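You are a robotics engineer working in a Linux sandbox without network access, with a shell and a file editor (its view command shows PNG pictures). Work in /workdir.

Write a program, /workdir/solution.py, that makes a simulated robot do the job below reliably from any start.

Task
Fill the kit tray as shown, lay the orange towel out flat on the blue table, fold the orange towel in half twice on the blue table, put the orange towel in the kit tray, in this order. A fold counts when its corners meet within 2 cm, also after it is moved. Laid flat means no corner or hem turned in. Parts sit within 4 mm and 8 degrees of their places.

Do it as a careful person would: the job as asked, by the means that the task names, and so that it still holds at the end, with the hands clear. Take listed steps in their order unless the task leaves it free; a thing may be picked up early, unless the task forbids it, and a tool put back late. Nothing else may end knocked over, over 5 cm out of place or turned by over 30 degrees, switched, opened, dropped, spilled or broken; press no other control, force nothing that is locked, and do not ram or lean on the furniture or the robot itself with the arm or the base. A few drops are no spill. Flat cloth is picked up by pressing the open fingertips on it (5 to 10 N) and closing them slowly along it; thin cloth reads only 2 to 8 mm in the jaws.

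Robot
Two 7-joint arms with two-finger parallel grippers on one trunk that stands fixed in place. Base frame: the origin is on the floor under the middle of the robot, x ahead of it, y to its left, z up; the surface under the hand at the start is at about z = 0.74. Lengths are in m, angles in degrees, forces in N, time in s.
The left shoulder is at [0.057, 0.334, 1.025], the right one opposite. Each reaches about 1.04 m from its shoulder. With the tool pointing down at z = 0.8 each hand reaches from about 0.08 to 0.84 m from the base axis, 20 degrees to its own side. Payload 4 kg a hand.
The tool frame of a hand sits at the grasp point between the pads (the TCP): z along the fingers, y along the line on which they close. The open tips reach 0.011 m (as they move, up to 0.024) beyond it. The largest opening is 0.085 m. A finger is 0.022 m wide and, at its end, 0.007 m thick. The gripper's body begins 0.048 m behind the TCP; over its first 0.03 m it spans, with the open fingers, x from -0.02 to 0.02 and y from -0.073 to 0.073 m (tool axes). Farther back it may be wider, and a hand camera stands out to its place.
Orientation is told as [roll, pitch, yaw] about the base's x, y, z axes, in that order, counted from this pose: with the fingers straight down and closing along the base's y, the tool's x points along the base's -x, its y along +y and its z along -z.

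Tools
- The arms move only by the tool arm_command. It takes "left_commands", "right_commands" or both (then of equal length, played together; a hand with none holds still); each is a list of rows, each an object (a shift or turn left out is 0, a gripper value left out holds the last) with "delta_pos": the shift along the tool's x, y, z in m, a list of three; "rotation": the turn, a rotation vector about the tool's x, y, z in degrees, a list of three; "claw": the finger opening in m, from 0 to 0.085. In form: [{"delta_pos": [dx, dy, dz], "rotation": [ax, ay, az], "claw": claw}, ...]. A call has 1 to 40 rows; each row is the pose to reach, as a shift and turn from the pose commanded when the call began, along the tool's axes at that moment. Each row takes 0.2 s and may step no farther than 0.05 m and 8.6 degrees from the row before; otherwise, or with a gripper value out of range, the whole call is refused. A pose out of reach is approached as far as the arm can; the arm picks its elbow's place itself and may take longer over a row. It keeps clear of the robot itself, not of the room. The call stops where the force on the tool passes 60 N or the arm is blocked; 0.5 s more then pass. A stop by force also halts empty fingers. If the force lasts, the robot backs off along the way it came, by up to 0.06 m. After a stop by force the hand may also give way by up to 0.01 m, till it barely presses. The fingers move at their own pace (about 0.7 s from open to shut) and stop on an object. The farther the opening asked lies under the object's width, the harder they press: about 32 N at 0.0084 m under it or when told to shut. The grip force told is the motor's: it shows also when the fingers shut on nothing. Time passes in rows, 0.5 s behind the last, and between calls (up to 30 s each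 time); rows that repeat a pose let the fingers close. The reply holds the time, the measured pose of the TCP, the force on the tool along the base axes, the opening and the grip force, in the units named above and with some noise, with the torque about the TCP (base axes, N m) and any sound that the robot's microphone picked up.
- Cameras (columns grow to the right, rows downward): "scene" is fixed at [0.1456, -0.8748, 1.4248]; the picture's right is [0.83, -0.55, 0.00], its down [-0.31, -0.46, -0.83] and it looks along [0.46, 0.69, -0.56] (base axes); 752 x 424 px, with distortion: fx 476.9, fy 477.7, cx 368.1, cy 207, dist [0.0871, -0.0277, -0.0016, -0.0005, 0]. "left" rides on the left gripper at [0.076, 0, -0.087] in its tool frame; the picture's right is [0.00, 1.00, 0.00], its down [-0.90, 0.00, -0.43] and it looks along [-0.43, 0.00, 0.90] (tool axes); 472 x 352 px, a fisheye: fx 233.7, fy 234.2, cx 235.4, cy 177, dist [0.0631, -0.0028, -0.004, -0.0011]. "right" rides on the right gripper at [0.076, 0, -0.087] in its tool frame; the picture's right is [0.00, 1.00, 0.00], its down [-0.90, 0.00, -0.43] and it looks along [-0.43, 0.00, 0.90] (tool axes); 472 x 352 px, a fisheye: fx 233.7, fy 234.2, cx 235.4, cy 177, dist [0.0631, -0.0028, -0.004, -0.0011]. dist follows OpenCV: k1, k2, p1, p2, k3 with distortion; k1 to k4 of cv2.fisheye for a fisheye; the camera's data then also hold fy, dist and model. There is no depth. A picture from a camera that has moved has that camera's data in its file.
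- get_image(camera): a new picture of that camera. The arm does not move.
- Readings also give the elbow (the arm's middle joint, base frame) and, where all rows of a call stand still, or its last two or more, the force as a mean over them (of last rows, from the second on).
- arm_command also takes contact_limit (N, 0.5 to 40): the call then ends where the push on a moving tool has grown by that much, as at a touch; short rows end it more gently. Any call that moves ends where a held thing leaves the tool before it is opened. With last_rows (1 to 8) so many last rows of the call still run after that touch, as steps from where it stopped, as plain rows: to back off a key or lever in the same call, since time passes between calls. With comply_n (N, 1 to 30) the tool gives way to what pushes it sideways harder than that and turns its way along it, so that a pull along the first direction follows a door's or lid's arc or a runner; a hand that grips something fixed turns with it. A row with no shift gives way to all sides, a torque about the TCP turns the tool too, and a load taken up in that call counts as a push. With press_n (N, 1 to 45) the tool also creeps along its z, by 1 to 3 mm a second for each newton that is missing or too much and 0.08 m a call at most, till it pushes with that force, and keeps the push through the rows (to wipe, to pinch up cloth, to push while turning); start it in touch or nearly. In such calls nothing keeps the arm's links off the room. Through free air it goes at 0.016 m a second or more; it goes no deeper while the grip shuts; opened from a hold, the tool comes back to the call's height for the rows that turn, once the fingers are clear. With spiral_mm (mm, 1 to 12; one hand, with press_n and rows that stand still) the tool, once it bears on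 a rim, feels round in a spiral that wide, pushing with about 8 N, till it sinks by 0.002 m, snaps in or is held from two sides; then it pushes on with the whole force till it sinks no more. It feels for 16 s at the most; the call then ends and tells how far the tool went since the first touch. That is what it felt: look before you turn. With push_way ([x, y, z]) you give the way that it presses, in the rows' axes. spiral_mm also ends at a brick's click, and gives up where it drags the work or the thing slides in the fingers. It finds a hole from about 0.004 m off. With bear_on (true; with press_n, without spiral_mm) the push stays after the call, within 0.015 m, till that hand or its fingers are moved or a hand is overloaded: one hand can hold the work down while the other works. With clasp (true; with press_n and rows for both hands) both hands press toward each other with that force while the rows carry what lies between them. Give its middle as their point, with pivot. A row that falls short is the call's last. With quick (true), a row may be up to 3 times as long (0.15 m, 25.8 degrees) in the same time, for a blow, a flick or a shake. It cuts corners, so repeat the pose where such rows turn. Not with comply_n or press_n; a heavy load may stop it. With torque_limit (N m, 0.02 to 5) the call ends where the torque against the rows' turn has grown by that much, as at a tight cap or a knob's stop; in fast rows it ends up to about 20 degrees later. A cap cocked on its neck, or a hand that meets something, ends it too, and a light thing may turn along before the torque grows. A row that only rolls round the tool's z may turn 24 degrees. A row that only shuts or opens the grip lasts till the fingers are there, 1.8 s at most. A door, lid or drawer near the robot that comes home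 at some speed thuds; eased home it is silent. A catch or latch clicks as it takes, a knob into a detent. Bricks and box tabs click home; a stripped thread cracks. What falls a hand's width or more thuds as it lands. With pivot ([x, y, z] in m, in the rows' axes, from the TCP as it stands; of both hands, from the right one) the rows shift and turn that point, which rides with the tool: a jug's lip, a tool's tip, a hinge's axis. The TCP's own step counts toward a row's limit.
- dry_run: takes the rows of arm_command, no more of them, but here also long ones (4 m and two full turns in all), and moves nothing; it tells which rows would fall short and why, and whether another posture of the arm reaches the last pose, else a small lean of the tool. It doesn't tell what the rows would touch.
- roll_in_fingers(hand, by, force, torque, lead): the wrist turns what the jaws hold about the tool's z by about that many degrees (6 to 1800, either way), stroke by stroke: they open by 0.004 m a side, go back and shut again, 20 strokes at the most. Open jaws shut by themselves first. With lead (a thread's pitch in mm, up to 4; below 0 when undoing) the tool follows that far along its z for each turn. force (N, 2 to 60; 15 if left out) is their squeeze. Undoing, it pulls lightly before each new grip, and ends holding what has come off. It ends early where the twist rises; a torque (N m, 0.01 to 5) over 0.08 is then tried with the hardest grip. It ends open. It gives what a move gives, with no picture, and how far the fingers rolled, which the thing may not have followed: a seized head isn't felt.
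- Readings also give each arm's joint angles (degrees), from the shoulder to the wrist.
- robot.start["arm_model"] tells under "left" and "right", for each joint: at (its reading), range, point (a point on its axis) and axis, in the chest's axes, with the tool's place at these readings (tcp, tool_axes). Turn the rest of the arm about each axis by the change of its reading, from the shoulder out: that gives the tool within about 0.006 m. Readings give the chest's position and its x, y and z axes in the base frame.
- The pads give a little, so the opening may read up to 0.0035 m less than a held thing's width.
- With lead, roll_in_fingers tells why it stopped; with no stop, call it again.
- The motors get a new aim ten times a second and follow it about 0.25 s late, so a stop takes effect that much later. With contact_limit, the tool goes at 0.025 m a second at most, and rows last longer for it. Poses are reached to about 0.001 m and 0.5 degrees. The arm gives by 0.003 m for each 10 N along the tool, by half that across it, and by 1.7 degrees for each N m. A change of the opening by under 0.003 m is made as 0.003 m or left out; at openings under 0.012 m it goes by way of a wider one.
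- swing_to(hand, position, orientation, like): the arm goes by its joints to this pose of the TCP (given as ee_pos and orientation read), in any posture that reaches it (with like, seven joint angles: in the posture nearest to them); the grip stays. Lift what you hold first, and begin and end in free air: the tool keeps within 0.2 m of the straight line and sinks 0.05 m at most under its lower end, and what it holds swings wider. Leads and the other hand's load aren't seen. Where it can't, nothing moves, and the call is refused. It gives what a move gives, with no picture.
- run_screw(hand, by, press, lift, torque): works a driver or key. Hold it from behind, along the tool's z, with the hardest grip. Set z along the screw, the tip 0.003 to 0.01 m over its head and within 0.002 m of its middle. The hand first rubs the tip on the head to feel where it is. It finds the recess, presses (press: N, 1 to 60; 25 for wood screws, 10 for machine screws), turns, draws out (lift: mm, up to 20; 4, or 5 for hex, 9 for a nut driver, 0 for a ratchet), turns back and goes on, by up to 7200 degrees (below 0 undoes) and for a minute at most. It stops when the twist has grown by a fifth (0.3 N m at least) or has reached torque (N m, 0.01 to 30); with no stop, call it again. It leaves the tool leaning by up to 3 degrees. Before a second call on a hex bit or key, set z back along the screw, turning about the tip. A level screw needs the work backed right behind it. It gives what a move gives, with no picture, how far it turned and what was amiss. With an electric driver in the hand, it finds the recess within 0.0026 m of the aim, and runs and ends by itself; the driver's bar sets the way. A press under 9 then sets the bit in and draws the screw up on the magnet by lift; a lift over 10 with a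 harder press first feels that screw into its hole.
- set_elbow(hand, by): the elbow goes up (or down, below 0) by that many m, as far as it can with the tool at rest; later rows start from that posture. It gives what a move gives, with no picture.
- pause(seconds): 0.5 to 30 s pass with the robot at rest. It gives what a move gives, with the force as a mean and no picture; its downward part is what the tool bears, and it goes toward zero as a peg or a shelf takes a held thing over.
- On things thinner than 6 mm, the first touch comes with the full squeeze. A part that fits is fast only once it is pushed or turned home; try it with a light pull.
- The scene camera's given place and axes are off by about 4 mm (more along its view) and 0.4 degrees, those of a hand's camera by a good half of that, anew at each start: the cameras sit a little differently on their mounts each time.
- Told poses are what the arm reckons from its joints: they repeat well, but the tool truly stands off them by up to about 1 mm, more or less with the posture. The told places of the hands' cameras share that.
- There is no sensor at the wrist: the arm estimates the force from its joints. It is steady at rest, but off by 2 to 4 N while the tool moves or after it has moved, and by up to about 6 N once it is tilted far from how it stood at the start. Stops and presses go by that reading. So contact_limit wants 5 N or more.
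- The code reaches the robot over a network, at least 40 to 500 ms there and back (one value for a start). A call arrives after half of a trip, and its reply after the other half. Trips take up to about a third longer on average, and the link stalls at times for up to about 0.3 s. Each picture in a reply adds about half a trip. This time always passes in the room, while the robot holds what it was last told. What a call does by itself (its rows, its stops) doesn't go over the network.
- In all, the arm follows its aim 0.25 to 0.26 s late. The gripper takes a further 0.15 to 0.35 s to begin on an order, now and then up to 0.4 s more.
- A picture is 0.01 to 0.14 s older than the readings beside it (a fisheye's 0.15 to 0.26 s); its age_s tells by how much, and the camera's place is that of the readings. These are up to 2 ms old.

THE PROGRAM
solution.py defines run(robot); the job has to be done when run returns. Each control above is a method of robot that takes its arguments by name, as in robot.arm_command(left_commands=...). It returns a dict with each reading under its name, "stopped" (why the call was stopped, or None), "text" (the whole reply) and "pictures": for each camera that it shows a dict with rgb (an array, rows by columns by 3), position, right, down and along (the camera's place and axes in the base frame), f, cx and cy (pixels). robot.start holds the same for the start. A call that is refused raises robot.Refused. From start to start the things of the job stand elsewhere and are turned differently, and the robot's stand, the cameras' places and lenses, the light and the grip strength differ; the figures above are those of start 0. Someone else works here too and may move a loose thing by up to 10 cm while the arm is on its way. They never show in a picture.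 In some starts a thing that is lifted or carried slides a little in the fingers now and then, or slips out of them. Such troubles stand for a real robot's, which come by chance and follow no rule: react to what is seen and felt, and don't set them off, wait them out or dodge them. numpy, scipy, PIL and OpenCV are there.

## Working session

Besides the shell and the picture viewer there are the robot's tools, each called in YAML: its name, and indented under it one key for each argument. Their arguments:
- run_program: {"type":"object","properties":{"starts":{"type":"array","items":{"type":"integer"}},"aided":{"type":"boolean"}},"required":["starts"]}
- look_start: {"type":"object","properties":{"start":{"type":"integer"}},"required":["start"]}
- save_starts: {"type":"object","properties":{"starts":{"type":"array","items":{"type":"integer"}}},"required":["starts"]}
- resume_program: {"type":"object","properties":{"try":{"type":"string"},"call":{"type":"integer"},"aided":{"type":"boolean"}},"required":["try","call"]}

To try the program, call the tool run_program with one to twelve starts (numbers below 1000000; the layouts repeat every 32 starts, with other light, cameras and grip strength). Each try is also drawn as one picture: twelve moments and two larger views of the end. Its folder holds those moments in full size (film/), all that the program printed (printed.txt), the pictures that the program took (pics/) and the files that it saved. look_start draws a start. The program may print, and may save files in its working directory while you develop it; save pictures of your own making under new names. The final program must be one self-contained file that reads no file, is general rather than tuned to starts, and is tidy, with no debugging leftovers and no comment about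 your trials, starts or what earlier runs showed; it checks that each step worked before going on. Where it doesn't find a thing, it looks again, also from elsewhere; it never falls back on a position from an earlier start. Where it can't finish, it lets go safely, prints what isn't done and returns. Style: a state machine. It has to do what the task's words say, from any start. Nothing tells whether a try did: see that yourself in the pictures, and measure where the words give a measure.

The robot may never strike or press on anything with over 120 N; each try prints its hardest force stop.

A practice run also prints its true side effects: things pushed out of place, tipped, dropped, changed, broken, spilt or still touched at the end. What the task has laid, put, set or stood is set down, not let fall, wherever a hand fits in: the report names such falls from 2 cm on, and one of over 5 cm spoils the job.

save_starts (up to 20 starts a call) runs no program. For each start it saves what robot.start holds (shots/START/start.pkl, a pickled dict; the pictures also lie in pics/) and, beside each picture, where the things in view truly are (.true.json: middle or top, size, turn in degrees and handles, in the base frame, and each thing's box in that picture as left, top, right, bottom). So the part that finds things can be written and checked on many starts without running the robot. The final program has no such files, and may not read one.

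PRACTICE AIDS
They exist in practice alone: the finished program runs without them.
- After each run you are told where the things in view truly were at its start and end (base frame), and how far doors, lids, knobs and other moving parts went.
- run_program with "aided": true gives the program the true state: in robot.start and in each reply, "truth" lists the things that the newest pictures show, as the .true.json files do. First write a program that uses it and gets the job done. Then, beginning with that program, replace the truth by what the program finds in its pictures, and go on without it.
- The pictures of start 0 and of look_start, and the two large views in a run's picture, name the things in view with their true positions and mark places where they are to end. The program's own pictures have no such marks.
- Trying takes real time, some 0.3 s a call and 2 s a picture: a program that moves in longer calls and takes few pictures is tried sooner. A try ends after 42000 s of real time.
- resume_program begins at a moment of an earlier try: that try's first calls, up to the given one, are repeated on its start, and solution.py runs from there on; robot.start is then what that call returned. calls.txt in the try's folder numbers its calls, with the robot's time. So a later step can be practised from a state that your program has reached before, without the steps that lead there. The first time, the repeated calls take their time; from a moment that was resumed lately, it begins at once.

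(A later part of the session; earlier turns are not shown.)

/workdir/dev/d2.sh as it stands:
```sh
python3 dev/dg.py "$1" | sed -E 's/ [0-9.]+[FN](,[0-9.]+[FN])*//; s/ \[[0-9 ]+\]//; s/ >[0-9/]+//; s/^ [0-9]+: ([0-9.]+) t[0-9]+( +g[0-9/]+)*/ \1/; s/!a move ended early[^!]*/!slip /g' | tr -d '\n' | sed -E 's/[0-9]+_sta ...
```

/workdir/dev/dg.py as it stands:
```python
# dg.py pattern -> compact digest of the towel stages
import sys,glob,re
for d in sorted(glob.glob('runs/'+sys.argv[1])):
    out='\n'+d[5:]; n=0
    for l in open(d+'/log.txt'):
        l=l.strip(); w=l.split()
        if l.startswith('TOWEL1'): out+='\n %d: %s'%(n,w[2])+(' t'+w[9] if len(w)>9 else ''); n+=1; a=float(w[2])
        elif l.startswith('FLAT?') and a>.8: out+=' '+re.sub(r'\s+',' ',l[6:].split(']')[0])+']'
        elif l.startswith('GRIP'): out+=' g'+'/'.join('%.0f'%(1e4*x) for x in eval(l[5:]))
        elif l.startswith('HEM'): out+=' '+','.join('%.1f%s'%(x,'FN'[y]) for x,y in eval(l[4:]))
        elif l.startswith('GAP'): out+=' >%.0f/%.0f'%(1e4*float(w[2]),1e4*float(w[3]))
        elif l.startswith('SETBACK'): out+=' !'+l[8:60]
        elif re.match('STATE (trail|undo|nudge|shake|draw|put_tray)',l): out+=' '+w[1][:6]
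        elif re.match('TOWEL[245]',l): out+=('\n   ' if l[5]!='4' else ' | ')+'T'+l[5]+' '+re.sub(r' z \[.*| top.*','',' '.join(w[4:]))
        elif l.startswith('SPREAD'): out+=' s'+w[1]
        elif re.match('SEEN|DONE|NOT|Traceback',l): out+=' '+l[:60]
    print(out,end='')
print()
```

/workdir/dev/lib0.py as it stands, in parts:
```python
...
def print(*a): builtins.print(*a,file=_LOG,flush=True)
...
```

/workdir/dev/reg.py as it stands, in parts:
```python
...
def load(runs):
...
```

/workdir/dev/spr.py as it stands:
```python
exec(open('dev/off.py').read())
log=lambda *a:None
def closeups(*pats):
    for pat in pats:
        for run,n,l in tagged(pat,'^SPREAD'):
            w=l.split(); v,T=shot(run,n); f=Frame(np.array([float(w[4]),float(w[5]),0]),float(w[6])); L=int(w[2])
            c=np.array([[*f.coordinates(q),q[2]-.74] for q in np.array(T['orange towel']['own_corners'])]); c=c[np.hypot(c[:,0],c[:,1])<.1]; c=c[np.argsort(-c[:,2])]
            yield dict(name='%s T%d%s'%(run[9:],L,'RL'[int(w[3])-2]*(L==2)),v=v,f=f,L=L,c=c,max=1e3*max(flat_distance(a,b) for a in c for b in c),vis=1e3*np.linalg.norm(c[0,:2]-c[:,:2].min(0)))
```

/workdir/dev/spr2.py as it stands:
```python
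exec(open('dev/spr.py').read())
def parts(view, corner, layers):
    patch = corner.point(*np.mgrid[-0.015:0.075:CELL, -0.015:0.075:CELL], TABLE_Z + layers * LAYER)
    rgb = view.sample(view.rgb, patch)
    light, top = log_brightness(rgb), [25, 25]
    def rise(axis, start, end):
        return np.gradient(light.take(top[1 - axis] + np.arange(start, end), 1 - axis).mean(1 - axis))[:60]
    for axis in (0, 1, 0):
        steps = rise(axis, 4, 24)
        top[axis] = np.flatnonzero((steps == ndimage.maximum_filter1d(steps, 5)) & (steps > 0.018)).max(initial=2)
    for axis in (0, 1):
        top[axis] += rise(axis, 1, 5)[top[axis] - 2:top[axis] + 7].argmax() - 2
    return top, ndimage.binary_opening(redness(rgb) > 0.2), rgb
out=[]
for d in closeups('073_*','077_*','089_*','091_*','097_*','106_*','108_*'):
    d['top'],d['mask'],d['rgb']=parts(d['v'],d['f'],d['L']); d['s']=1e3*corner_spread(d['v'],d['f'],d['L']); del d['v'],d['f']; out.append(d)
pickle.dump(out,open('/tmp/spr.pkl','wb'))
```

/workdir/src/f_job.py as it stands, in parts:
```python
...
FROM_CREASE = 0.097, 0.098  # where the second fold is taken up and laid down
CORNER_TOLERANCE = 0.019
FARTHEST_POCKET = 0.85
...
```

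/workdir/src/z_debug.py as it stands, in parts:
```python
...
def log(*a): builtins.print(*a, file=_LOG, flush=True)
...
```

run_program:
  starts: [279,281,282,283,284,285,286,287,288,289,291,898]
  aided: true

```text
start 279: the program ran to its end; ended at 714 s after 337 calls; force stops 0; side effects: none; picture: runs/110_start279/film.png
truly, at the start (base frame, m): gloss bottle middle [0.514, 0.444, 0.798], turned 134.0 degrees; rain repellent bottle middle [0.441, 0.14, 0.783], turned 80.0 degrees; scent vial middle [0.749, 0.282, 0.773], turned 19.0 degrees; wax pot middle [0.445, 0.034, 0.764], turned -64.0 degrees; applicator block middle [0.513, 0.298, 0.766], turned 84.0 degrees; orange towel middle [0.616, 0.044, 0.76], its own corners [[0.663, 0.132, 0.743], [0.714, -0.007, 0.745], [0.637, -0.095, 0.76], [0.492, 0.169, 0.743]], 36% lying open; blue table top [0.744, -0.11, 0.74], turned -90.0 degrees; kit tray top [0.545, -0.445, 0.744], turned -90.0 degrees; kit tray middle [0.58, -0.445, 0.756], turned -90.0 degrees
truly, at the end (base frame, m): gloss bottle middle [0.703, -0.35, 0.806], turned 78.0 degrees; rain repellent bottle middle [0.703, -0.398, 0.791], turned -57.0 degrees; scent vial middle [0.703, -0.439, 0.781], turned -146.0 degrees; wax pot middle [0.703, -0.49, 0.772], turned -174.0 degrees; applicator block middle [0.702, -0.547, 0.774], turned -90.0 degrees; orange towel middle [0.543, -0.438, 0.756], its own corners [[0.625, -0.505, 0.765], [0.622, -0.499, 0.747], [0.625, -0.516, 0.747], [0.627, -0.518, 0.752]], 27% lying open; blue table top [0.744, -0.11, 0.74], turned -90.0 degrees; kit tray top [0.546, -0.446, 0.744], turned -90.0 degrees; folded t-shirt middle [0.615, 0.878, 0.769], turned -89.0 degrees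; folded t-shirt middle [0.611, 0.868, 0.749], turned -91.0 degrees; wheel nut middle [0.49, -1.05, 0.755], turned -90.0 degrees; wheel nut middle [0.585, -1.04, 0.755], turned -90.0 degrees
Setback in insert_part: the wax pot does not go into its pocket
Done: the tray is filled, and the towel lies folded in it.

start 281: the program ran to its end; ended at 1859 s after 659 calls; force stops 0; side effects: none; picture: runs/110_start281/film.png
truly, at the start (base frame, m): gloss bottle middle [0.427, 0.054, 0.798], turned 81.0 degrees; rain repellent bottle middle [0.698, 0.248, 0.783], turned 53.0 degrees; scent vial middle [0.5, 0.332, 0.773], turned 112.0 degrees; wax pot middle [0.461, 0.197, 0.764], turned -92.0 degrees; applicator block middle [0.625, 0.281, 0.766], turned 77.0 degrees; orange towel middle [0.609, 0.004, 0.76], its own corners [[0.646, 0.087, 0.745], [0.71, -0.039, 0.747], [0.64, -0.121, 0.743], [0.486, 0.13, 0.743]], 35% lying open; blue table top [0.744, -0.16, 0.74], turned -90.0 degrees; kit tray top [0.545, -0.495, 0.744], turned -90.0 degrees; kit tray middle [0.58, -0.495, 0.756], turned -90.0 degrees
truly, at the end (base frame, m): gloss bottle middle [0.702, -0.398, 0.806], turned 19.0 degrees; rain repellent bottle middle [0.702, -0.446, 0.791], turned 98.0 degrees; scent vial middle [0.702, -0.486, 0.781], turned 127.0 degrees; wax pot middle [0.702, -0.539, 0.772], turned 148.0 degrees; applicator block middle [0.702, -0.594, 0.774], turned -90.0 degrees; orange towel middle [0.605, 0.002, 0.746], its own corners [[0.488, 0.005, 0.743], [0.806, -0.075, 0.743], [0.747, 0.162, 0.746], [0.413, 0.125, 0.743]], 73% lying open; blue table top [0.744, -0.16, 0.74], turned -90.0 degrees; kit tray top [0.545, -0.495, 0.744],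 turned -90.0 degrees; kit carton middle [0.98, -0.04, 0.8], turned -73.0 degrees; leaflet middle [0.955, -0.443, 0.873], turned -94.0 degrees; kit tray middle [0.58, -0.495, 0.756], turned -90.0 degrees
Setback in insert_part: the gloss bottle does not go into its pocket

start 282: the program ran to its end; ended at 1756 s after 718 calls; force stops 0; side effects: none; picture: runs/110_start282/film.png
truly, at the start (base frame, m): gloss bottle middle [0.648, 0.336, 0.798], turned 19.0 degrees; rain repellent bottle middle [0.733, 0.221, 0.783], turned -126.0 degrees; scent vial middle [0.492, 0.215, 0.773], turned -178.0 degrees; wax pot middle [0.548, 0.293, 0.764], turned 170.0 degrees; applicator block middle [0.718, 0.338, 0.766], turned 46.0 degrees; orange towel middle [0.739, 0.081, 0.759], its own corners [[0.779, 0.163, 0.743], [0.833, 0.027, 0.749], [0.762, -0.043, 0.743], [0.625, 0.218, 0.743]], 35% lying open; blue table top [0.844, -0.11, 0.74], turned -90.0 degrees; kit tray top [0.645, -0.445, 0.744], turned -90.0 degrees; kit tray middle [0.68, -0.445, 0.756], turned -90.0 degrees; folded t-shirt middle [0.715, 0.878, 0.769], turned -89.0 degrees; folded t-shirt middle [0.711, 0.868, 0.749], turned -91.0 degrees
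truly, at the end (base frame, m): gloss bottle middle [0.805, -0.348, 0.806], turned -32.0 degrees; rain repellent bottle middle [0.804, -0.395, 0.791], turned 174.0 degrees; wax pot middle [0.804, -0.488, 0.772], turned 65.0 degrees; orange towel middle [0.69, -0.012, 0.743], its own corners [[0.522, -0.186, 0.743], [0.519, 0.158, 0.75], [0.863, 0.159, 0.75], [0.865, -0.181, 0.75]], 98% lying open; blue table top [0.844, -0.11, 0.74], turned -90.0 degrees; kit tray top [0.647, -0.445, 0.744], turned -90.0 degrees; leaflet middle [1.041, -0.394, 0.873], turned -97.0 degrees; kit carton middle [1.08, 0.01, 0.8], turned -73.0 degrees; kit tray middle [0.682, -0.445, 0.756], turned -90.0 degrees
Setback in carry_part: a move ended early (stopped in row 21 (right hand): the held thing left the tool; the commanded pose is now the measured one)
Setback in insert_part: the scent vial does not go into its pocket
Setback in spread_towel: a move ended early (stopped in row 24 (right hand): the held thing left the tool; the commanded pose is now the measured one)
Setback in pick_towel_up: a move ended early (stopped in row 3 (right hand): the held thing left the tool; the commanded pose is now the measured one)

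start 283: the program ran to its end; ended at 1075 s after 474 calls; force stops 0; side effects: none; picture: runs/110_start283/film.png
truly, at the start (base frame, m): gloss bottle middle [0.526, 0.003, 0.798], turned -28.0 degrees; rain repellent bottle middle [0.54, 0.327, 0.783], turned -66.0 degrees; scent vial middle [0.693, 0.419, 0.773], turned 64.0 degrees; wax pot middle [0.636, 0.338, 0.764], turned -132.0 degrees; applicator block middle [0.468, 0.2, 0.766], turned -153.0 degrees; orange towel middle [0.683, 0.106, 0.76], its own corners [[0.719, 0.189, 0.743], [0.781, 0.057, 0.747], [0.699, -0.025, 0.743], [0.564, 0.206, 0.743]], 34% lying open; blue table top [0.794, -0.06, 0.74], turned -90.0 degrees; kit tray top [0.595, -0.395, 0.744], turned -90.0 degrees
truly, at the end (base frame, m): gloss bottle middle [0.752, -0.297, 0.806], turned -58.0 degrees; rain repellent bottle middle [0.752, -0.344, 0.791], turned -50.0 degrees; scent vial middle [0.752, -0.385, 0.781], turned 71.0 degrees; wax pot middle [0.752, -0.437, 0.772], turned 101.0 degrees; applicator block middle [0.752, -0.493, 0.774], turned 90.0 degrees; orange towel middle [0.595, -0.384, 0.756], its own corners [[0.672, -0.456, 0.768], [0.671, -0.457, 0.747], [0.675, -0.462, 0.751], [0.671, -0.466, 0.764]], 26% lying open; blue table top [0.794, -0.06, 0.74], turned -90.0 degrees; kit tray top [0.595, -0.394, 0.744], turned -90.0 degrees; wheel nut middle [0.54, -1.0, 0.755], turned -90.0 degrees; folded t-shirt middle [0.665, 0.928, 0.769], turned -89.0 degrees; folded t-shirt middle [0.661, 0.918, 0.749], turned -91.0 degrees; wheel nut middle [0.635, -0.99, 0.755], turned -90.0 degrees
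Done: the tray is filled, and the towel lies folded in it.

start 284: the program ran to its end; ended at 765 s after 326 calls; force stops 0; side effects: none; picture: runs/110_start284/film.png
truly, at the start (base frame, m): gloss bottle middle [0.461, 0.426, 0.798], turned 125.0 degrees; rain repellent bottle middle [0.447, 0.243, 0.783], turned -98.0 degrees; scent vial middle [0.53, 0.344, 0.773], turned 124.0 degrees; wax pot middle [0.439, 0.157, 0.764], turned -13.0 degrees; applicator block middle [0.824, 0.368, 0.766], turned 116.0 degrees; orange towel middle [0.633, 0.089, 0.76], its own corners [[0.681, 0.133, 0.743], [0.698, -0.002, 0.748], [0.614, -0.042, 0.757], [0.573, 0.249, 0.743]], 34% lying open; blue table top [0.744, -0.11, 0.74], turned -90.0 degrees; kit tray top [0.545, -0.445, 0.744], turned -90.0 degrees; kit tray middle [0.58, -0.445, 0.756], turned -90.0 degrees
truly, at the end (base frame, m): gloss bottle middle [0.702, -0.351, 0.806], turned 64.0 degrees; rain repellent bottle middle [0.702, -0.399, 0.791], turned 112.0 degrees; scent vial middle [0.702, -0.44, 0.781], turned 154.0 degrees; wax pot middle [0.702, -0.492, 0.772], turned -118.0 degrees; applicator block middle [0.702, -0.547, 0.774], turned -90.0 degrees; orange towel middle [0.547, -0.441, 0.755], its own corners [[0.627, -0.508, 0.766], [0.629, -0.508, 0.747], [0.629, -0.519, 0.747], [0.63, -0.522, 0.752]], 27% lying open; blue table top [0.744, -0.11, 0.74], turned -90.0 degrees; kit tray top [0.545, -0.447, 0.744], turned -90.0 degrees; folded t-shirt middle [0.615, 0.878, 0.769], turned -89.0 degrees; folded t-shirt middle [0.611, 0.868, 0.749], turned -91.0 degrees; wheel nut middle [0.49, -1.05, 0.755], turned -90.0 degrees; wheel nut middle [0.585, -1.04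, 0.755], turned -90.0 degrees
Done: the tray is filled, and the towel lies folded in it.

start 285: the program ran to its end; ended at 835 s after 324 calls; force stops 0; side effects: none; picture: runs/110_start285/film.png
truly, at the start (base frame, m): gloss bottle middle [0.516, 0.237, 0.798], turned -63.0 degrees; rain repellent bottle middle [0.785, 0.267, 0.783], turned 2.0 degrees; scent vial middle [0.703, 0.244, 0.773], turned -43.0 degrees; wax pot middle [0.489, 0.338, 0.764], turned -160.0 degrees; applicator block middle [0.426, 0.124, 0.766], turned 84.0 degrees; orange towel middle [0.612, 0.015, 0.759], its own corners [[0.654, 0.09, 0.743], [0.7, -0.051, 0.747], [0.602, -0.12, 0.743], [0.517, 0.12, 0.743]], 35% lying open; blue table top [0.744, -0.16, 0.74], turned -90.0 degrees; kit tray top [0.545, -0.495, 0.744], turned -90.0 degrees; kit tray middle [0.58, -0.495, 0.756], turned -90.0 degrees
truly, at the end (base frame, m): gloss bottle middle [0.703, -0.4, 0.806], turned -109.0 degrees; rain repellent bottle middle [0.702, -0.448, 0.791], turned -168.0 degrees; scent vial middle [0.702, -0.49, 0.781], turned 163.0 degrees; wax pot middle [0.702, -0.541, 0.772], turned -175.0 degrees; applicator block middle [0.702, -0.597, 0.774], turned -90.0 degrees; orange towel middle [0.549, -0.492, 0.755], its own corners [[0.629, -0.557, 0.768], [0.632, -0.563, 0.747], [0.629, -0.572, 0.748], [0.631, -0.573, 0.754]], 26% lying open; blue table top [0.744, -0.16, 0.74], turned -90.0 degrees; kit tray top [0.545, -0.496, 0.744], turned -90.0 degrees; folded t-shirt middle [0.615, 0.828, 0.769], turned -89.0 degrees; folded t-shirt middle [0.611, 0.818, 0.749], turned -91.0 degrees; wheel nut middle [0.49, -1.1, 0.755], turned -90.0 degrees
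Done: the tray is filled, and the towel lies folded in it.

start 286: the program ran to its end; ended at 786 s after 323 calls; force stops 0; side effects: none; picture: runs/110_start286/film.png
truly, at the start (base frame, m): gloss bottle middle [0.481, 0.415, 0.798], turned -141.0 degrees; rain repellent bottle middle [0.749, 0.392, 0.783], turned 88.0 degrees; scent vial middle [0.486, 0.116, 0.773], turned -105.0 degrees; wax pot middle [0.693, 0.278, 0.764], turned 45.0 degrees; applicator block middle [0.472, 0.219, 0.766], turned -138.0 degrees; orange towel middle [0.66, 0.089, 0.76], its own corners [[0.702, 0.175, 0.743], [0.758, 0.038, 0.744], [0.669, -0.053, 0.756], [0.548, 0.218, 0.743]], 35% lying open; blue table top [0.794, -0.06, 0.74], turned -90.0 degrees; kit tray top [0.595, -0.395, 0.744], turned -90.0 degrees
truly, at the end (base frame, m): gloss bottle middle [0.752, -0.298, 0.806], turned 159.0 degrees; rain repellent bottle middle [0.752, -0.345, 0.791], turned 80.0 degrees; scent vial middle [0.752, -0.386, 0.781], turned -73.0 degrees; wax pot middle [0.752, -0.438, 0.772], turned -84.0 degrees; applicator block middle [0.751, -0.496, 0.774], turned 90.0 degrees; orange towel middle [0.593, -0.387, 0.756], its own corners [[0.673, -0.452, 0.767], [0.68, -0.45, 0.747], [0.68, -0.462, 0.749], [0.679, -0.462, 0.763]], 26% lying open; blue table top [0.794, -0.06, 0.74], turned -90.0 degrees; kit tray top [0.595, -0.395, 0.744], turned -90.0 degrees; wheel nut middle [0.54, -1.0, 0.755], turned -90.0 degrees; folded t-shirt middle [0.665, 0.928, 0.769], turned -89.0 degrees; folded t-shirt middle [0.661, 0.918, 0.749], turned -91.0 degrees; wheel nut middle [0.635, -0.99, 0.755], turned -90.0 degrees
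Done: the tray is filled, and the towel lies folded in it.

start 287: the program ran to its end; ended at 1747 s after 729 calls; force stops 0; side effects: none; picture: runs/110_start287/film.png
truly, at the start (base frame, m): gloss bottle middle [0.482, 0.274, 0.798], turned -113.0 degrees; rain repellent bottle middle [0.544, 0.25, 0.783], turned -94.0 degrees; scent vial middle [0.67, 0.206, 0.773], turned 12.0 degrees; wax pot middle [0.44, 0.11, 0.764], turned -68.0 degrees; applicator block middle [0.566, 0.393, 0.766], turned 18.0 degrees; orange towel middle [0.643, -0.006, 0.76], its own corners [[0.689, 0.038, 0.743], [0.708, -0.099, 0.745], [0.626, -0.136, 0.757], [0.574, 0.157, 0.743]], 35% lying open; blue table top [0.744, -0.16, 0.74], turned -90.0 degrees; kit tray top [0.545, -0.495, 0.744], turned -90.0 degrees
truly, at the end (base frame, m): gloss bottle middle [0.703, -0.398, 0.806], turned -169.0 degrees; rain repellent bottle middle [0.703, -0.446, 0.791], turned -55.0 degrees; scent vial middle [0.703, -0.488, 0.781], turned -136.0 degrees; wax pot middle [0.702, -0.539, 0.772], turned -173.0 degrees; applicator block middle [0.703, -0.594, 0.774], turned -90.0 degrees; orange towel middle [0.558, 0.049, 0.752], its own corners [[0.522, -0.177, 0.748], [0.563, 0.098, 0.743], [0.614, 0.229, 0.743], [0.688, 0.087, 0.743]], 41% lying open; blue table top [0.744, -0.16, 0.74], turned -90.0 degrees; kit tray top [0.545, -0.495, 0.744], turned -90.0 degrees; kit carton middle [0.98, -0.04, 0.8], turned -73.0 degrees; wheel nut middle [0.49, -1.1, 0.755], turned -90.0 degrees

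start 288: the program ran to its end; ended at 1854 s after 701 calls; force stops 0; side effects: none; picture: runs/110_start288/film.png
truly, at the start (base frame, m): gloss bottle middle [0.771, 0.319, 0.798], turned 16.0 degrees; rain repellent bottle middle [0.522, 0.451, 0.783], turned 104.0 degrees; scent vial middle [0.456, -0.041, 0.773], turned 102.0 degrees; wax pot middle [0.582, 0.357, 0.764], turned 113.0 degrees; applicator block middle [0.687, 0.208, 0.766], turned -104.0 degrees; orange towel middle [0.661, 0.061, 0.76], its own corners [[0.711, 0.133, 0.743], [0.746, -0.009, 0.748], [0.653, -0.071, 0.743], [0.568, 0.214, 0.743]], 36% lying open; blue table top [0.744, -0.11, 0.74], turned -90.0 degrees; kit tray top [0.545, -0.445, 0.744], turned -90.0 degrees; kit tray middle [0.58, -0.445, 0.756], turned -90.0 degrees
truly, at the end (base frame, m): gloss bottle middle [0.702, -0.349, 0.806], turned -58.0 degrees; rain repellent bottle middle [0.702, -0.398, 0.791], turned -80.0 degrees; scent vial middle [0.702, -0.438, 0.781], turned -18.0 degrees; wax pot middle [0.701, -0.489, 0.772], turned -4.0 degrees; applicator block middle [0.703, -0.545, 0.774], turned 90.0 degrees; orange towel middle [0.634, 0.01, 0.757], its own corners [[0.741, 0.159, 0.748], [0.685, -0.031, 0.743], [0.743, -0.176, 0.764], [0.591, 0.114, 0.781]], 30% lying open; blue table top [0.744, -0.11, 0.74], turned -90.0 degrees; kit tray top [0.545, -0.446, 0.744], turned -90.0 degrees; leaflet middle [0.888, -0.408, 0.873], turned -94.0 degrees; kit carton middle [0.98, 0.01, 0.8], turned -73.0 degrees; kit tray middle [0.58, -0.446, 0.756], turned -90.0 degrees
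Setback in pick_part: the wax pot seems to have moved
Setback in pick_towel_up: a move ended early (stopped in row 3 (left hand): the held thing left the tool; the commanded pose is now the measured one)
Setback in spread_towel: a move ended early (stopped in row 5 (left hand): the held thing left the tool; the commanded pose is now the measured one)
Setback in pick_towel_up: the fingers missed a layer of the towel

start 289: the program ran to its end; ended at 932 s after 383 calls; force stops 0; side effects: none; picture: runs/110_start289/film.png
truly, at the start (base frame, m): gloss bottle middle [0.679, 0.176, 0.798], turned -85.0 degrees; rain repellent bottle middle [0.47, 0.203, 0.783], turned 141.0 degrees; scent vial middle [0.654, 0.234, 0.773], turned 0.0 degrees; wax pot middle [0.427, 0.044, 0.764], turned -146.0 degrees; applicator block middle [0.468, 0.277, 0.766], turned 45.0 degrees; orange towel middle [0.589, 0.009, 0.759], its own corners [[0.638, 0.081, 0.744], [0.676, -0.061, 0.744], [0.561, -0.133, 0.752], [0.501, 0.169, 0.743]], 37% lying open; blue table top [0.744, -0.16, 0.74], turned -90.0 degrees; kit tray top [0.545, -0.495, 0.744], turned -90.0 degrees; kit tray middle [0.58, -0.495, 0.756], turned -90.0 degrees
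truly, at the end (base frame, m): gloss bottle middle [0.706, -0.408, 0.806], turned -131.0 degrees; rain repellent bottle middle [0.703, -0.456, 0.791], turned 5.0 degrees; scent vial middle [0.703, -0.497, 0.781], turned -158.0 degrees; wax pot middle [0.702, -0.548, 0.772], turned 108.0 degrees; applicator block middle [0.701, -0.605, 0.774], turned -91.0 degrees; orange towel middle [0.542, -0.487, 0.756], its own corners [[0.623, -0.555, 0.763], [0.618, -0.554, 0.747], [0.618, -0.567, 0.747], [0.624, -0.569, 0.751]], 27% lying open; blue table top [0.744, -0.16, 0.74], turned -90.0 degrees; kit tray top [0.546, -0.501, 0.744], turned -91.0 degrees; folded t-shirt middle [0.615, 0.828, 0.769], turned -89.0 degrees; folded t-shirt middle [0.611, 0.818, 0.749], turned -91.0 degrees; wheel nut middle [0.49, -1.1, 0.755], turned -90.0 degrees
Done: the tray is filled, and the towel lies folded in it.

start 291: the program ran to its end; ended at 745 s after 325 calls; force stops 0; side effects: none; picture: runs/110_start291/film.png
truly, at the start (base frame, m): gloss bottle middle [0.447, 0.126, 0.798], turned 71.0 degrees; rain repellent bottle middle [0.419, 0.006, 0.783], turned 79.0 degrees; scent vial middle [0.717, 0.179, 0.773], turned -66.0 degrees; wax pot middle [0.499, 0.312, 0.764], turned 93.0 degrees; applicator block middle [0.456, 0.218, 0.766], turned -31.0 degrees; orange towel middle [0.59, 0.073, 0.76], its own corners [[0.64, 0.145, 0.743], [0.676, 0.006, 0.746], [0.58, -0.06, 0.743], [0.502, 0.189, 0.743]], 35% lying open; blue table top [0.744, -0.11, 0.74], turned -90.0 degrees; kit tray top [0.545, -0.445, 0.744], turned -90.0 degrees; kit tray middle [0.58, -0.445, 0.756], turned -90.0 degrees
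truly, at the end (base frame, m): gloss bottle middle [0.702, -0.346, 0.806], turned 26.0 degrees; rain repellent bottle middle [0.701, -0.394, 0.791], turned -57.0 degrees; scent vial middle [0.702, -0.434, 0.781], turned -21.0 degrees; wax pot middle [0.703, -0.487, 0.772], turned 78.0 degrees; applicator block middle [0.702, -0.544, 0.774], turned -90.0 degrees; orange towel middle [0.543, -0.437, 0.755], its own corners [[0.633, -0.49, 0.765], [0.634, -0.487, 0.747], [0.637, -0.502, 0.747], [0.639, -0.505, 0.754]], 27% lying open; blue table top [0.744, -0.11, 0.74], turned -90.0 degrees; kit tray top [0.545, -0.444, 0.744], turned -90.0 degrees; folded t-shirt middle [0.615, 0.878, 0.769], turned -89.0 degrees; folded t-shirt middle [0.611, 0.868, 0.749], turned -91.0 degrees; wheel nut middle [0.49, -1.05, 0.755], turned -90.0 degrees; wheel nut middle [0.585, -1.04, 0.755], turned -90.0 degrees
Done: the tray is filled, and the towel lies folded in it.

start 898: the program ran to its end; ended at 924 s after 401 calls; force stops 0; side effects: none; picture: runs/110_start898/film.png
truly, at the start (base frame, m): gloss bottle middle [0.215, 0.9, 0.798], turned 161.0 degrees; rain repellent bottle middle [0.469, 0.489, 0.783], turned -78.0 degrees; scent vial middle [0.322, 0.701, 0.773], turned 36.0 degrees; wax pot middle [0.195, 0.57, 0.764], turned -96.0 degrees; applicator block middle [0.245, 0.761, 0.766], turned 176.0 degrees; orange towel middle [0.495, 0.636, 0.76], its own corners [[0.462, 0.721, 0.743], [0.599, 0.671, 0.746], [0.599, 0.555, 0.743], [0.325, 0.64, 0.743]], 34% lying open; blue table top [0.674, 0.59, 0.74], turned -45.0 degrees; kit tray top [0.771, 0.212, 0.744], turned -45.0 degrees
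truly, at the end (base frame, m): gloss bottle middle [0.816, 0.393, 0.806], turned 78.0 degrees; rain repellent bottle middle [0.851, 0.359, 0.791], turned -140.0 degrees; scent vial middle [0.879, 0.329, 0.781], turned -39.0 degrees; wax pot middle [0.914, 0.292, 0.772], turned -92.0 degrees; applicator block middle [0.953, 0.252, 0.774], turned 134.0 degrees; orange towel middle [0.761, 0.221, 0.756], its own corners [[0.868, 0.224, 0.766], [0.867, 0.222, 0.747], [0.873, 0.216, 0.749], [0.874, 0.216, 0.755]], 26% lying open; blue table top [0.674, 0.59, 0.74], turned -45.0 degrees; kit tray top [0.772, 0.214, 0.744], turned -46.0 degrees
Setback in pick_part: the applicator block seems to have moved
Setback in insert_part: the applicator block does not go into its pocket
Setback in pick_towel_up: the fingers missed a layer of the towel
Done: the tray is filled, and the towel lies folded in it.
```

```bash
cd /workdir && sh dev/d2.sh "110_*"
```

```text
279 !V0 !the wax pot does not go into its pocket 0.35 0.97   T2 362 177 L (3 -16) R (-4 -2) s4.5 s13.2 g99 | T4 181 178 (1 -14) (1 -13) (5 -11) MAX 14 s13.0 g117   T5 193 183 (1 -13) (-1 -11) (-3 6) MAX 20 s15.
281 !V0 !the gloss bottle does not go into its pocket 0.34 0.96   T2 358 176 L (1 -11) R (1 -0) s0.0 s10.3 g100 | T4 181 175 (1 -15) (5 -12) (4 -13) MAX 15 s15.0 g116 | T4 182 174 (-1 -19) (-1 -18) (-4 -17) MAX 19 s18.1 g124   T5 189 179 (-0 -16) (-0 -12) (-1 -1) MAX 16 s19.1 shake_ g56 trail_ 0.44 0.50 0.48 trail_ 0.45 0.53 0.96 0.97   T2 358 176 L (-0 -12) R (1 -0) s0.0 s10.2 g76 | T4 181 176 (-2 -16) (4 -13) (3 -12) MAX 16 s17.3 g116 | T4 183 176 (-2 -17) (-2 -15) (-2 -12) MAX 17 s18.0 g128   T5 188 180 (1 -19) (3 -12) (5 -5) MAX 19 s19.0 shake_ g52 trail_ 0.46 0.51 0.55 trail_ 0.40 0.80 0.
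282 !V0 !slip !the scent vial does not go into its pocket 0.34 0.95 0.98   T2 360 178 L (7 -14) R (-4 -4) s0.0 s14.2 g112 | T4 180 179 (7 -14) (1 -20) (5 -14) MAX 20 s19.0 shake_ g89 trail_ 0.24 trail_ 0.40 !slip  0.39 !slip  0.39 0.70 0.96   T2 358 173 L (1 -14) R (-2 4) s2.8 s12.4 g112 | T4 178 180 (-3 -12) (-10 -22) (-9 -25) MAX 26 s25.1 shake_ g84 trail_ 0.24 trail_ 0.41 0.47 0.40 trail_ 0.40 0.
283 !V0 0.33 0.97   T2 358 173 L (-2 -12) R (-0 -3) s0.0 s12.2 g99 | T4 180 177 (-4 -13) (-2 -15) (-2 -12) MAX 15 s13.9 g116 | T4 181 177 (-4 -13) (-10 -17) (-10 -15) MAX 19 s20.0 shake_ g82 trail_ 0.34 0.57 0.54 0.96   T2 353 177 L (-1 -8) R (5 2) s0.0 s8.2 g122 | T4 176 179 (-2 -13) (4 -11) (-1 -14) MAX 14 s12.0 g119   T5 186 181 (-1 -10) (3 -6) (-1 -1) MAX 10 s10.
284 !V0 0.33 0.96   T2 359 176 L (6 -15) R (-0 -1) s0.0 s12.1 g99 | T4 179 173 (3 -14) (6 -13) (6 -12) MAX 14 s14.3 g110 | T4 181 173 (2 -17) (-2 -16) (-5 -12) MAX 17 s17.3 g125   T5 187 178 (2 -14) (2 -11) (2 -0) MAX 14 s16.
285 !V0 0.34 0.98   T2 358 178 L (1 -13) R (-2 0) s2.2 s11.7 g125 | T4 180 177 (2 -14) (1 -13) (2 -14) MAX 14 s13.0 g140   T5 186 181 (2 -16) (-0 -15) (3 -6) MAX 16 s18.
286 !V0 0.34 0.97   T2 362 176 L (6 -13) R (-2 -2) s0.0 s16.6 g108 | T4 178 180 (4 -5) (7 -9) (9 -8) MAX 12 s12.2 g128   T5 184 180 (5 -10) (6 -11) (7 1) MAX 12 s13.
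287 !V0 0.34 0.97   T2 357 175 L (-2 -12) R (4 6) s10.3 s11.2 g115 | T4 182 179 (-5 -17) (3 -12) (-1 -18) MAX 18 s17.7 g115 | T4 182 178 (-5 -18) (-3 -15) (-9 -16) MAX 18 s18.8 g136   T5 190 181 (-1 -18) (2 -10) (-1 -6) MAX 18 s19.2 shake_ g77 trail_ 0.49 0.53 0.34 trail_ 0.40 0.65 0.63 0.97   T2 355 175 L (3 -6) R (2 -2) s0.0 s7.8 g109 | T4 177 178 (-1 -13) (-3 -20) (-4 -18) MAX 20 s18.4 g115 | T4 178 178 (-5 -15) (-5 -20) (-7 -16) MAX 21 s19.3 shake_ g83 trail_ 0.33 0.73 0.89 0.96   T2 355 176 L (2 -7) R (-0 -3) s0.0 s9.2 g109 | T4 178 177 (-3 -16) (0 -21) (-0 -16) MAX 21 s20.1 shake_ g88 trail_ 0.33 0.
288 !V0 !the wax pot seems to have moved 0.34 0.97   T2 357 176 L (19 -14) R (-0 -2) s0.0 s24.4 undo_f g77/36 0.98   T2 359 175 L (2 -9) R (-2 -8) s0.0 s9.4 g132 | T4 181 177 (1 -14) (1 -24) (3 -16) MAX 24 s23.0 shake_ g77 trail_ 0.31 0.34 !slip  0.38 trail_ 0.36 !slip  0.41 0.72 0.87 !the fingers missed a layer of the towel 0.86 0.81 0.91 0.98   T2 362 180 L (24 -9) R (5 5) s0.0 s0.0 g120 | T4 184 178 (11 -21) (18 -15) (12 -18) MAX 23 s23.4 shake_ g72 trail_ 0.
289 !V0 0.34 0.97 0.97   T2 357 176 L (3 -16) R (-3 -3) s0.0 s13.6 g80 | T4 179 174 (3 -12) (-1 -11) (2 -9) MAX 12 s11.2 g112 | T4 182 172 (1 -16) (-8 -15) (-5 -8) MAX 17 s15.5 g108 | T4 182 172 (-1 -16) (-14 -16) (-3 -10) MAX 21 s15.3 g112 | T4 179 171 (1 -17) (-7 -16) (-3 -9) MAX 18 s16.3 g120   T5 191 178 (0 -14) (-6 -12) (-5 1) MAX 16 s15.
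291 !V0 0.33 0.98   T2 357 178 L (4 -13) R (-1 -3) s0.0 s13.0 g96 | T4 178 175 (1 -15) (8 -14) (9 -11) MAX 16 s14.3 g107 | T4 182 174 (3 -16) (-0 -15) (-3 -9) MAX 16 s16.0 g115 | T4 182 174 (1 -17) (0 -17) (-2 -10) MAX 17 s17.3 g126   T5 189 178 (3 -16) (2 -13) (2 3) MAX 19 s16.
898 !V0 draw_t !the applicator block seems to have moved !the applicator block does not go into its pocket put_tr put_tr 0.34 0.40 !the fingers missed a layer of the towel 0.45 0.97   T2 358 177 L (-0 -11) R (-2 -1) s0.0 s12.4 g132 | T4 178 180 (-1 -11) (3 -13) (3 -11) MAX 13 s12.0 | T4 178 180 (-2 -11) (0 -14) (1 -13) MAX 14 s14.1 g135   T5 187 183 (-1 -10) (-2 -9) (-2 -1) MAX 10 s11.2
```

```bash
cd /workdir; sed -i "s/'108_\*')/'108_*','110_*')/" dev/spr2.py; python3 dev/spr2.py; cat > /tmp/e.py <<'E'
import pickle,numpy as np
from scipy import ndimage
from scipy.spatial.distance import pdist
D=pickle.load(open('/tmp/spr.pkl','rb'))
def new(d,f,k=.4,w=25):
    t=d['rgb'][...,0]-d['rgb'][...,2]; m=ndimage.binary_opening(t>f*np.median(t[45:,45:]))
    c=np.vstack([d['top'],np.argwhere(m[:d['top'][0]+w,:d['top'][1]+w])])
    return pdist([d['top'],c[(c@[1,k]).argmin()],c[(c@[k,1]).argmin()]]).max()
for L in (2,4,5):
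    S=[d for d in D if d['L']==L]; m=np.array([d['max'] for d in S]); t=np.array([1e3*np.linalg.norm(d['c'][:,:2]-d['c'][0,:2],axis=1).max() for d in S])
    print(L,len(S),'bad',(m>20).sum(),'bad from top',(t>20).sum())
    for nm,s in [('old',[d['s'] for d in S])]+[(k,[new(d,k) for d in S]) for k in (.2,.3,.4,.5)]:
        s=np.array(s); e=(s-t)[(t>12)&(t<30)]; print('  ',nm,'err %.1f %.1f'%(np.median(e),e.std()),np.percentile(e,[0,10,90,100]).round(1),[(th,int(((s>=th)&(m>20)).sum()),int(((s>=th)&(m<=20)).sum())) for th in (19,19.5,20,21)])
E
python3 /tmp/e.py
```

```text
2 264 bad 7 bad from top 7
   old err -1.8 2.9 [-26.   -3.3   0.6   2.7] [(19, 3, 3), (19.5, 3, 2), (20, 3, 0), (21, 3, 0)]
   0.2 err -1.1 2.9 [-26.   -2.9   1.3   3. ] [(19, 4, 7), (19.5, 3, 7), (20, 3, 5), (21, 3, 2)]
   0.3 err -1.5 2.9 [-26.   -3.3   0.9   3.9] [(19, 4, 5), (19.5, 3, 3), (20, 3, 2), (21, 3, 1)]
   0.4 err -1.6 2.9 [-26.   -3.3   0.5   3.5] [(19, 4, 5), (19.5, 4, 4), (20, 3, 2), (21, 3, 0)]
   0.5 err -1.9 2.8 [-26.   -3.3   0.4   2.2] [(19, 3, 3), (19.5, 3, 3), (20, 3, 1), (21, 3, 0)]
4 144 bad 21 bad from top 21
   old err -0.4 1.4 [-5.5 -1.5  1.1  6.1] [(19, 18, 8), (19.5, 14, 7), (20, 12, 5), (21, 10, 3)]
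   0.2 err -0.1 1.3 [-4.3 -1.5  1.2  6.1] [(19, 18, 12), (19.5, 17, 7), (20, 15, 4), (21, 11, 3)]
   0.3 err -0.4 1.4 [-5.7 -1.6  1.1  6.5] [(19, 17, 9), (19.5, 14, 7), (20, 12, 5), (21, 10, 3)]
   0.4 err -0.6 1.4 [-5.7 -1.9  1.   5.1] [(19, 17, 5), (19.5, 14, 4), (20, 12, 3), (21, 9, 1)]
   0.5 err -0.9 1.4 [-5.6 -2.1  0.7  5.3] [(19, 16, 6), (19.5, 13, 5), (20, 11, 4), (21, 7, 1)]
5 94 bad 13 bad from top 5
   old err 1.4 3.0 [-7.7 -0.   2.9 20.9] [(19, 4, 6), (19.5, 4, 0), (20, 4, 0), (21, 4, 0)]
   0.2 err 1.1 3.0 [-8.  -0.3  2.6 20.7] [(19, 4, 4), (19.5, 4, 1), (20, 4, 1), (21, 4, 0)]
   0.3 err 0.9 3.0 [-7.7 -0.3  2.1 20.9] [(19, 4, 3), (19.5, 4, 0), (20, 4, 0), (21, 4, 0)]
   0.4 err 0.8 2.9 [-8.6 -0.9  2.1 19.8] [(19, 4, 3), (19.5, 4, 1), (20, 4, 0), (21, 4, 0)]
   0.5 err 0.1 2.9 [-8.6 -1.   2.  19.9] [(19, 4, 1), (19.5, 4, 0), (20, 4, 0), (21, 3, 0)]
```

```bash
cd /workdir && sed -i 's/^CORNER_TOLERANCE = 0.019$/CORNER_TOLERANCE = 0.0195/' src/f_job.py; cat > dev/r4.py <<'E'
import glob,re,sys,numpy as np
np.set_printoptions(precision=2,suppress=True,linewidth=200)
R=[]
o=lambda l:np.array(re.findall(r'\((-?\d+) (-?\d+)\)',l),int).ravel()
for f in sorted(sum((glob.glob(f'runs/{p}/log.txt') for p in sys.argv[1:]),[])):
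    L=open(f).read()
    for m in re.finditer(r'STATE fold_again',L):
        pre,post=L[:m.start()],L[m.start():]; t2=re.findall('TOWEL2.*',pre)[-1]; t4=re.search('TOWEL4.*',post)
        if not t4 or 'SETBACK' in post[:t4.start()]: continue
        g=float(re.search(r'GRIP \[([\d.]+)',post)[1]); F=float(re.findall(r' w [\d.]+ ([\d.]+)',post[:post.index('GRIP')])[-1]); s=[float(x) for x in re.findall(r'SPREAD ([\d.]+)',pre)[-2:]]
        gl=o(re.search('GLANCE.*',post)[0]); n=pre.count('TOWEL1'); 
        R.append([('shake' in pre or 'undo' in pre),n>2,*map(float,t2.split()[4:6]),*s,g*1e4,F,gl[1],*o(t2),*o(t4[0]),int(re.search(r'MAX (\d+)',t4[0])[1]),int(f[14:17])])
R=np.array(R,float); N='redo multi along across sR sL g F gl Lx Ly Rx Ry 2x 2y 3x 3y 4x 4y max start'.split(); c={n:R[:,i] for i,n in enumerate(N)}
print(N)
for nm,k in (('first',c['multi']==0),('multi',(c['multi']==1)&(c['redo']==0)),('redo',c['redo']==1)): print(nm,k.sum(),np.median(R[k],0)[2:-1],'\n   ',R[k].std(0)[2:-1].round(),(c['max'][k]>19.5).mean())
ok=c['max']<30
for y in ('3y','2y','3x'):
  for X in (['sL'],['along'],['g'],['gl'],['along','across','sR','sL','g','F','gl'],['redo'],['Ly','Ry'],['Lx','Rx']):
    A=np.c_[np.array([c[x] for x in X]).T,np.ones(len(R))][ok]; k=np.linalg.lstsq(A,c[y][ok],rcond=None)[0]; print(y,X,k[:-1],(A@k-c[y][ok]).std().round(2),c[y][ok].std().round(2))
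print(R[c['redo']==1][:,[2,3,6,8,9,10,11,12,13,14,15,16,17,18,19,20]].astype(int))
E
python3 dev/r4.py '091_*' '097_*' '106_*' '108_*' '110_*'
```

```text
['redo', 'multi', 'along', 'across', 'sR', 'sL', 'g', 'F', 'gl', 'Lx', 'Ly', 'Rx', 'Ry', '2x', '2y', '3x', '3y', '4x', '4y', 'max', 'start']
first 42 [359.   177.     1.    11.85 102.    32.7    6.     2.   -13.    -1.    -1.     1.   -13.     1.5  -13.     3.   -12.    15.  ] 
    [ 2.  1.  2.  3. 14.  7.  3.  3.  2.  2.  2.  4.  3.  5.  2.  5.  3.  2.] 0.023809523809523808
multi 15 [357.  176.    1.   10.  100.   26.3   6.    1.  -13.   -2.   -3.    2.  -13.    1.  -14.    3.  -11.   15. ] 
    [ 2.  1.  1.  4. 20.  7.  3.  3.  4.  2.  2.  4.  4.  4.  4.  4.  3.  4.] 0.3333333333333333
redo 33 [358. 176.   1.  11. 103.  30.   8.   1. -12.  -1.  -1.   0. -13.   0. -15.   2. -14.  18.] 
    [ 2.  2.  4.  4. 20.  6.  3.  7.  3.  4.  4.  7.  4.  6.  4.  5.  4.  4.] 0.30303030303030304
3y ['sL'] [0.17] 3.54 3.58
3y ['along'] [0.4] 3.47 3.58
3y ['g'] [-0.03] 3.54 3.58
3y ['gl'] [-0.26] 3.51 3.58
3y ['along', 'across', 'sR', 'sL', 'g', 'F', 'gl'] [ 0.36  0.27  0.13  0.03 -0.01 -0.   -0.33] 3.31 3.58
3y ['redo'] [-1.66] 3.49 3.58
3y ['Ly', 'Ry'] [-0.42  0.43] 3.1 3.58
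3y ['Lx', 'Rx'] [-0.01  0.13] 3.56 3.58
2y ['sL'] [0.57] 3.16 3.63
2y ['along'] [0.48] 3.48 3.63
2y ['g'] [-0.02] 3.61 3.63
2y ['gl'] [-0.11] 3.62 3.63
2y ['along', 'across', 'sR', 'sL', 'g', 'F', 'gl'] [ 0.3   0.23  0.02  0.47 -0.01 -0.08 -0.09] 3.01 3.63
2y ['redo'] [-0.3] 3.63 3.63
2y ['Ly', 'Ry'] [-0.59  0.01] 3.11 3.63
2y ['Lx', 'Rx'] [ 0.11 -0.5 ] 3.35 3.63
3x ['sL'] [-0.29] 4.91 4.99
3x ['along'] [0.69] 4.77 4.99
3x ['g'] [0.02] 4.98 4.99
3x ['gl'] [0.05] 4.99 4.99
3x ['along', 'across', 'sR', 'sL', 'g', 'F', 'gl'] [ 0.67  1.12 -0.36 -0.44  0.01 -0.05 -0.14] 4.19 4.99
3x ['redo'] [-0.73] 4.98 4.99
3x ['Ly', 'Ry'] [-0.27  0.18] 4.9 4.99
3x ['Lx', 'Rx'] [0.7  0.55] 3.81 4.99
[[356 176  92   7  -2 -11   1  -6 -11 -19  -2 -17  -3 -12  22 231]
 [359 172  95   8   2  -6  -4  -1  -4 -17   0 -14   2 -11  17 232]
 [358 174 112   8   3  -7  -2  -2  -4 -19  -5 -18  -5 -15  19 232]
 [358 177 124   4  -1 -13   2   0   1 -11   1 -12  -1 -12  12 234]
 [356 175 103  11   0 -10  -2  -2  -5 -22  -2 -15   0 -13  22 235]
 [361 177  85  12   7  -9  -1  -3   4 -14   9  -7  10  -5  14 235]
 [360 178  92   8  -4 -11 -11   5  -3 -15  -5 -17   4 -21  22 236]
 [359 177 100   8  -3 -12  -7  14  -2  -9   3  -4   9 -16  18 236]
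 [356 175 133   9   0  -9  -2  -3  -1 -14  -2 -15   0 -12  15 237]
 [360 177  85   9   6 -15  -7  -1   4  -3   0 -18   5 -15  18 238]
 [359 179  89  10   8 -16  -9  -3   3  -6  -2 -20   5 -15  20 238]
 [358 176 140   5   1 -13   0  -1   0 -12   2 -12   3 -11  12 239]
 [360 179  81   3   4 -14   1  -4   4 -13   4 -13   4  -8  14 240]
 [361 176 108  10   7 -22   0  -3   8 -15  10 -14  10 -11  17 241]
 [354 177  81  11  -1 -14   1   3   0 -12   3 -15   1 -17  17 241]
 [356 176 112   5  -2 -12   3  -1   1 -16   2 -19  -1 -19  19 242]
 [354 178  80   5   2 -11  -1   1   2 -14  -3 -18  -3 -18  18 242]
 [357 176 133   9   4 -12  -2  -6   1 -11   1 -15   3 -10  15 264]
 [359 177 129   8   3 -13   0  -1   4 -10  -1 -18  -1 -17  18 264]
 [356 176 102  10  -1 -13   0  -2   0  -8  -1 -13  -1 -12  13 269]
 [360 178 112  12  -4 -13  -8   7  -5 -13  -1 -11   6 -17  18 269]
 [361 175  68   6   5 -12  -4   1  14  -5  11 -14  12 -11  18 270]
 [356 182 100  -2  31  -5   9   2  31 -16  13 -10   4 -12  34 271]
 [359 172  81   2  -1 -12  -2  -2  -4 -15   0 -11   2  -8  16 271]
 [353 176 141   6  -2  -9   2   4  -1 -12   4 -11   0 -14  14 272]
 [358 178  72   5   1 -16  -8   2   2 -10  -6 -16   2 -18  18 275]
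 [358 176  76   6   0 -12   1   0  -2 -16   4 -13   3 -12  16 281]
 [358 173 112  10   1 -14  -2   4  -3 -12 -10 -22  -9 -25  26 282]
 [353 177 122   3  -1  -8   5   2  -2 -13   4 -11  -1 -14  14 283]
 [355 175 109   4   3  -6   2  -2  -1 -13  -3 -20  -4 -18  20 287]
 [355 176 109   4   2  -7   0  -3  -3 -16   0 -21   0 -16  21 287]
 [359 175 132   9   2  -9  -2  -8   1 -14   1 -24   3 -16  24 288]
 [362 180 120   8  24  -9   5   5  11 -21  18 -15  12 -18  23 288]]
```

```bash
cd /workdir && cat final.py dev/mx.py; python3 final.py && python3 -c "import solution" && grep -nE "log\(|check_(tray|part|towel|glance)|Trial|Spy|truth|open\(" solution.py; wc solution.py; tail -n 5 solution.py; cp solution.py old/solution_111.py; rm -rf old/src_111; cp -r src old/src_111
```

```text
import glob,re
s=''.join(open(f).read() for f in sorted(glob.glob('src/[a-y]_*.py')))
s=''.join(l for l in s.splitlines(True) if not re.match(r'\s*(log|check_tray|check_part|check_towel|check_glance)\(',l))
s=s[:s.index('def run(robot):')]+'def run(robot):\n    Job(robot).run()\n'
s=re.sub(r'\n+(# -{60,} [^\n]*)\n',r'\n\n\n\1\n',s)
open('solution.py','w').write(s); compile(s,'solution.py','exec')
print(len(s.splitlines()),'lines; long:',[i+1 for i,l in enumerate(s.splitlines()) if len(l)>120])
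import sys,numpy as np,itertools
for l in sys.stdin:
    s,*v=l.split(); c=np.array(v,float).reshape(4,2)
    print(s,'%.1f'%max(np.linalg.norm(a-b) for a,b in itertools.combinations(c,2)),end='; ')
print()
2011 lines; long: []
1065:    return np.log(rgb[..., :2] + 0.02).mean(2)
 2011 10933 98580 solution.py
        return self.finish if is_stowed and self.corners_meet(FAR_RIGHT, 5) else self.shake_out


def run(robot):
    Job(robot).run()
```

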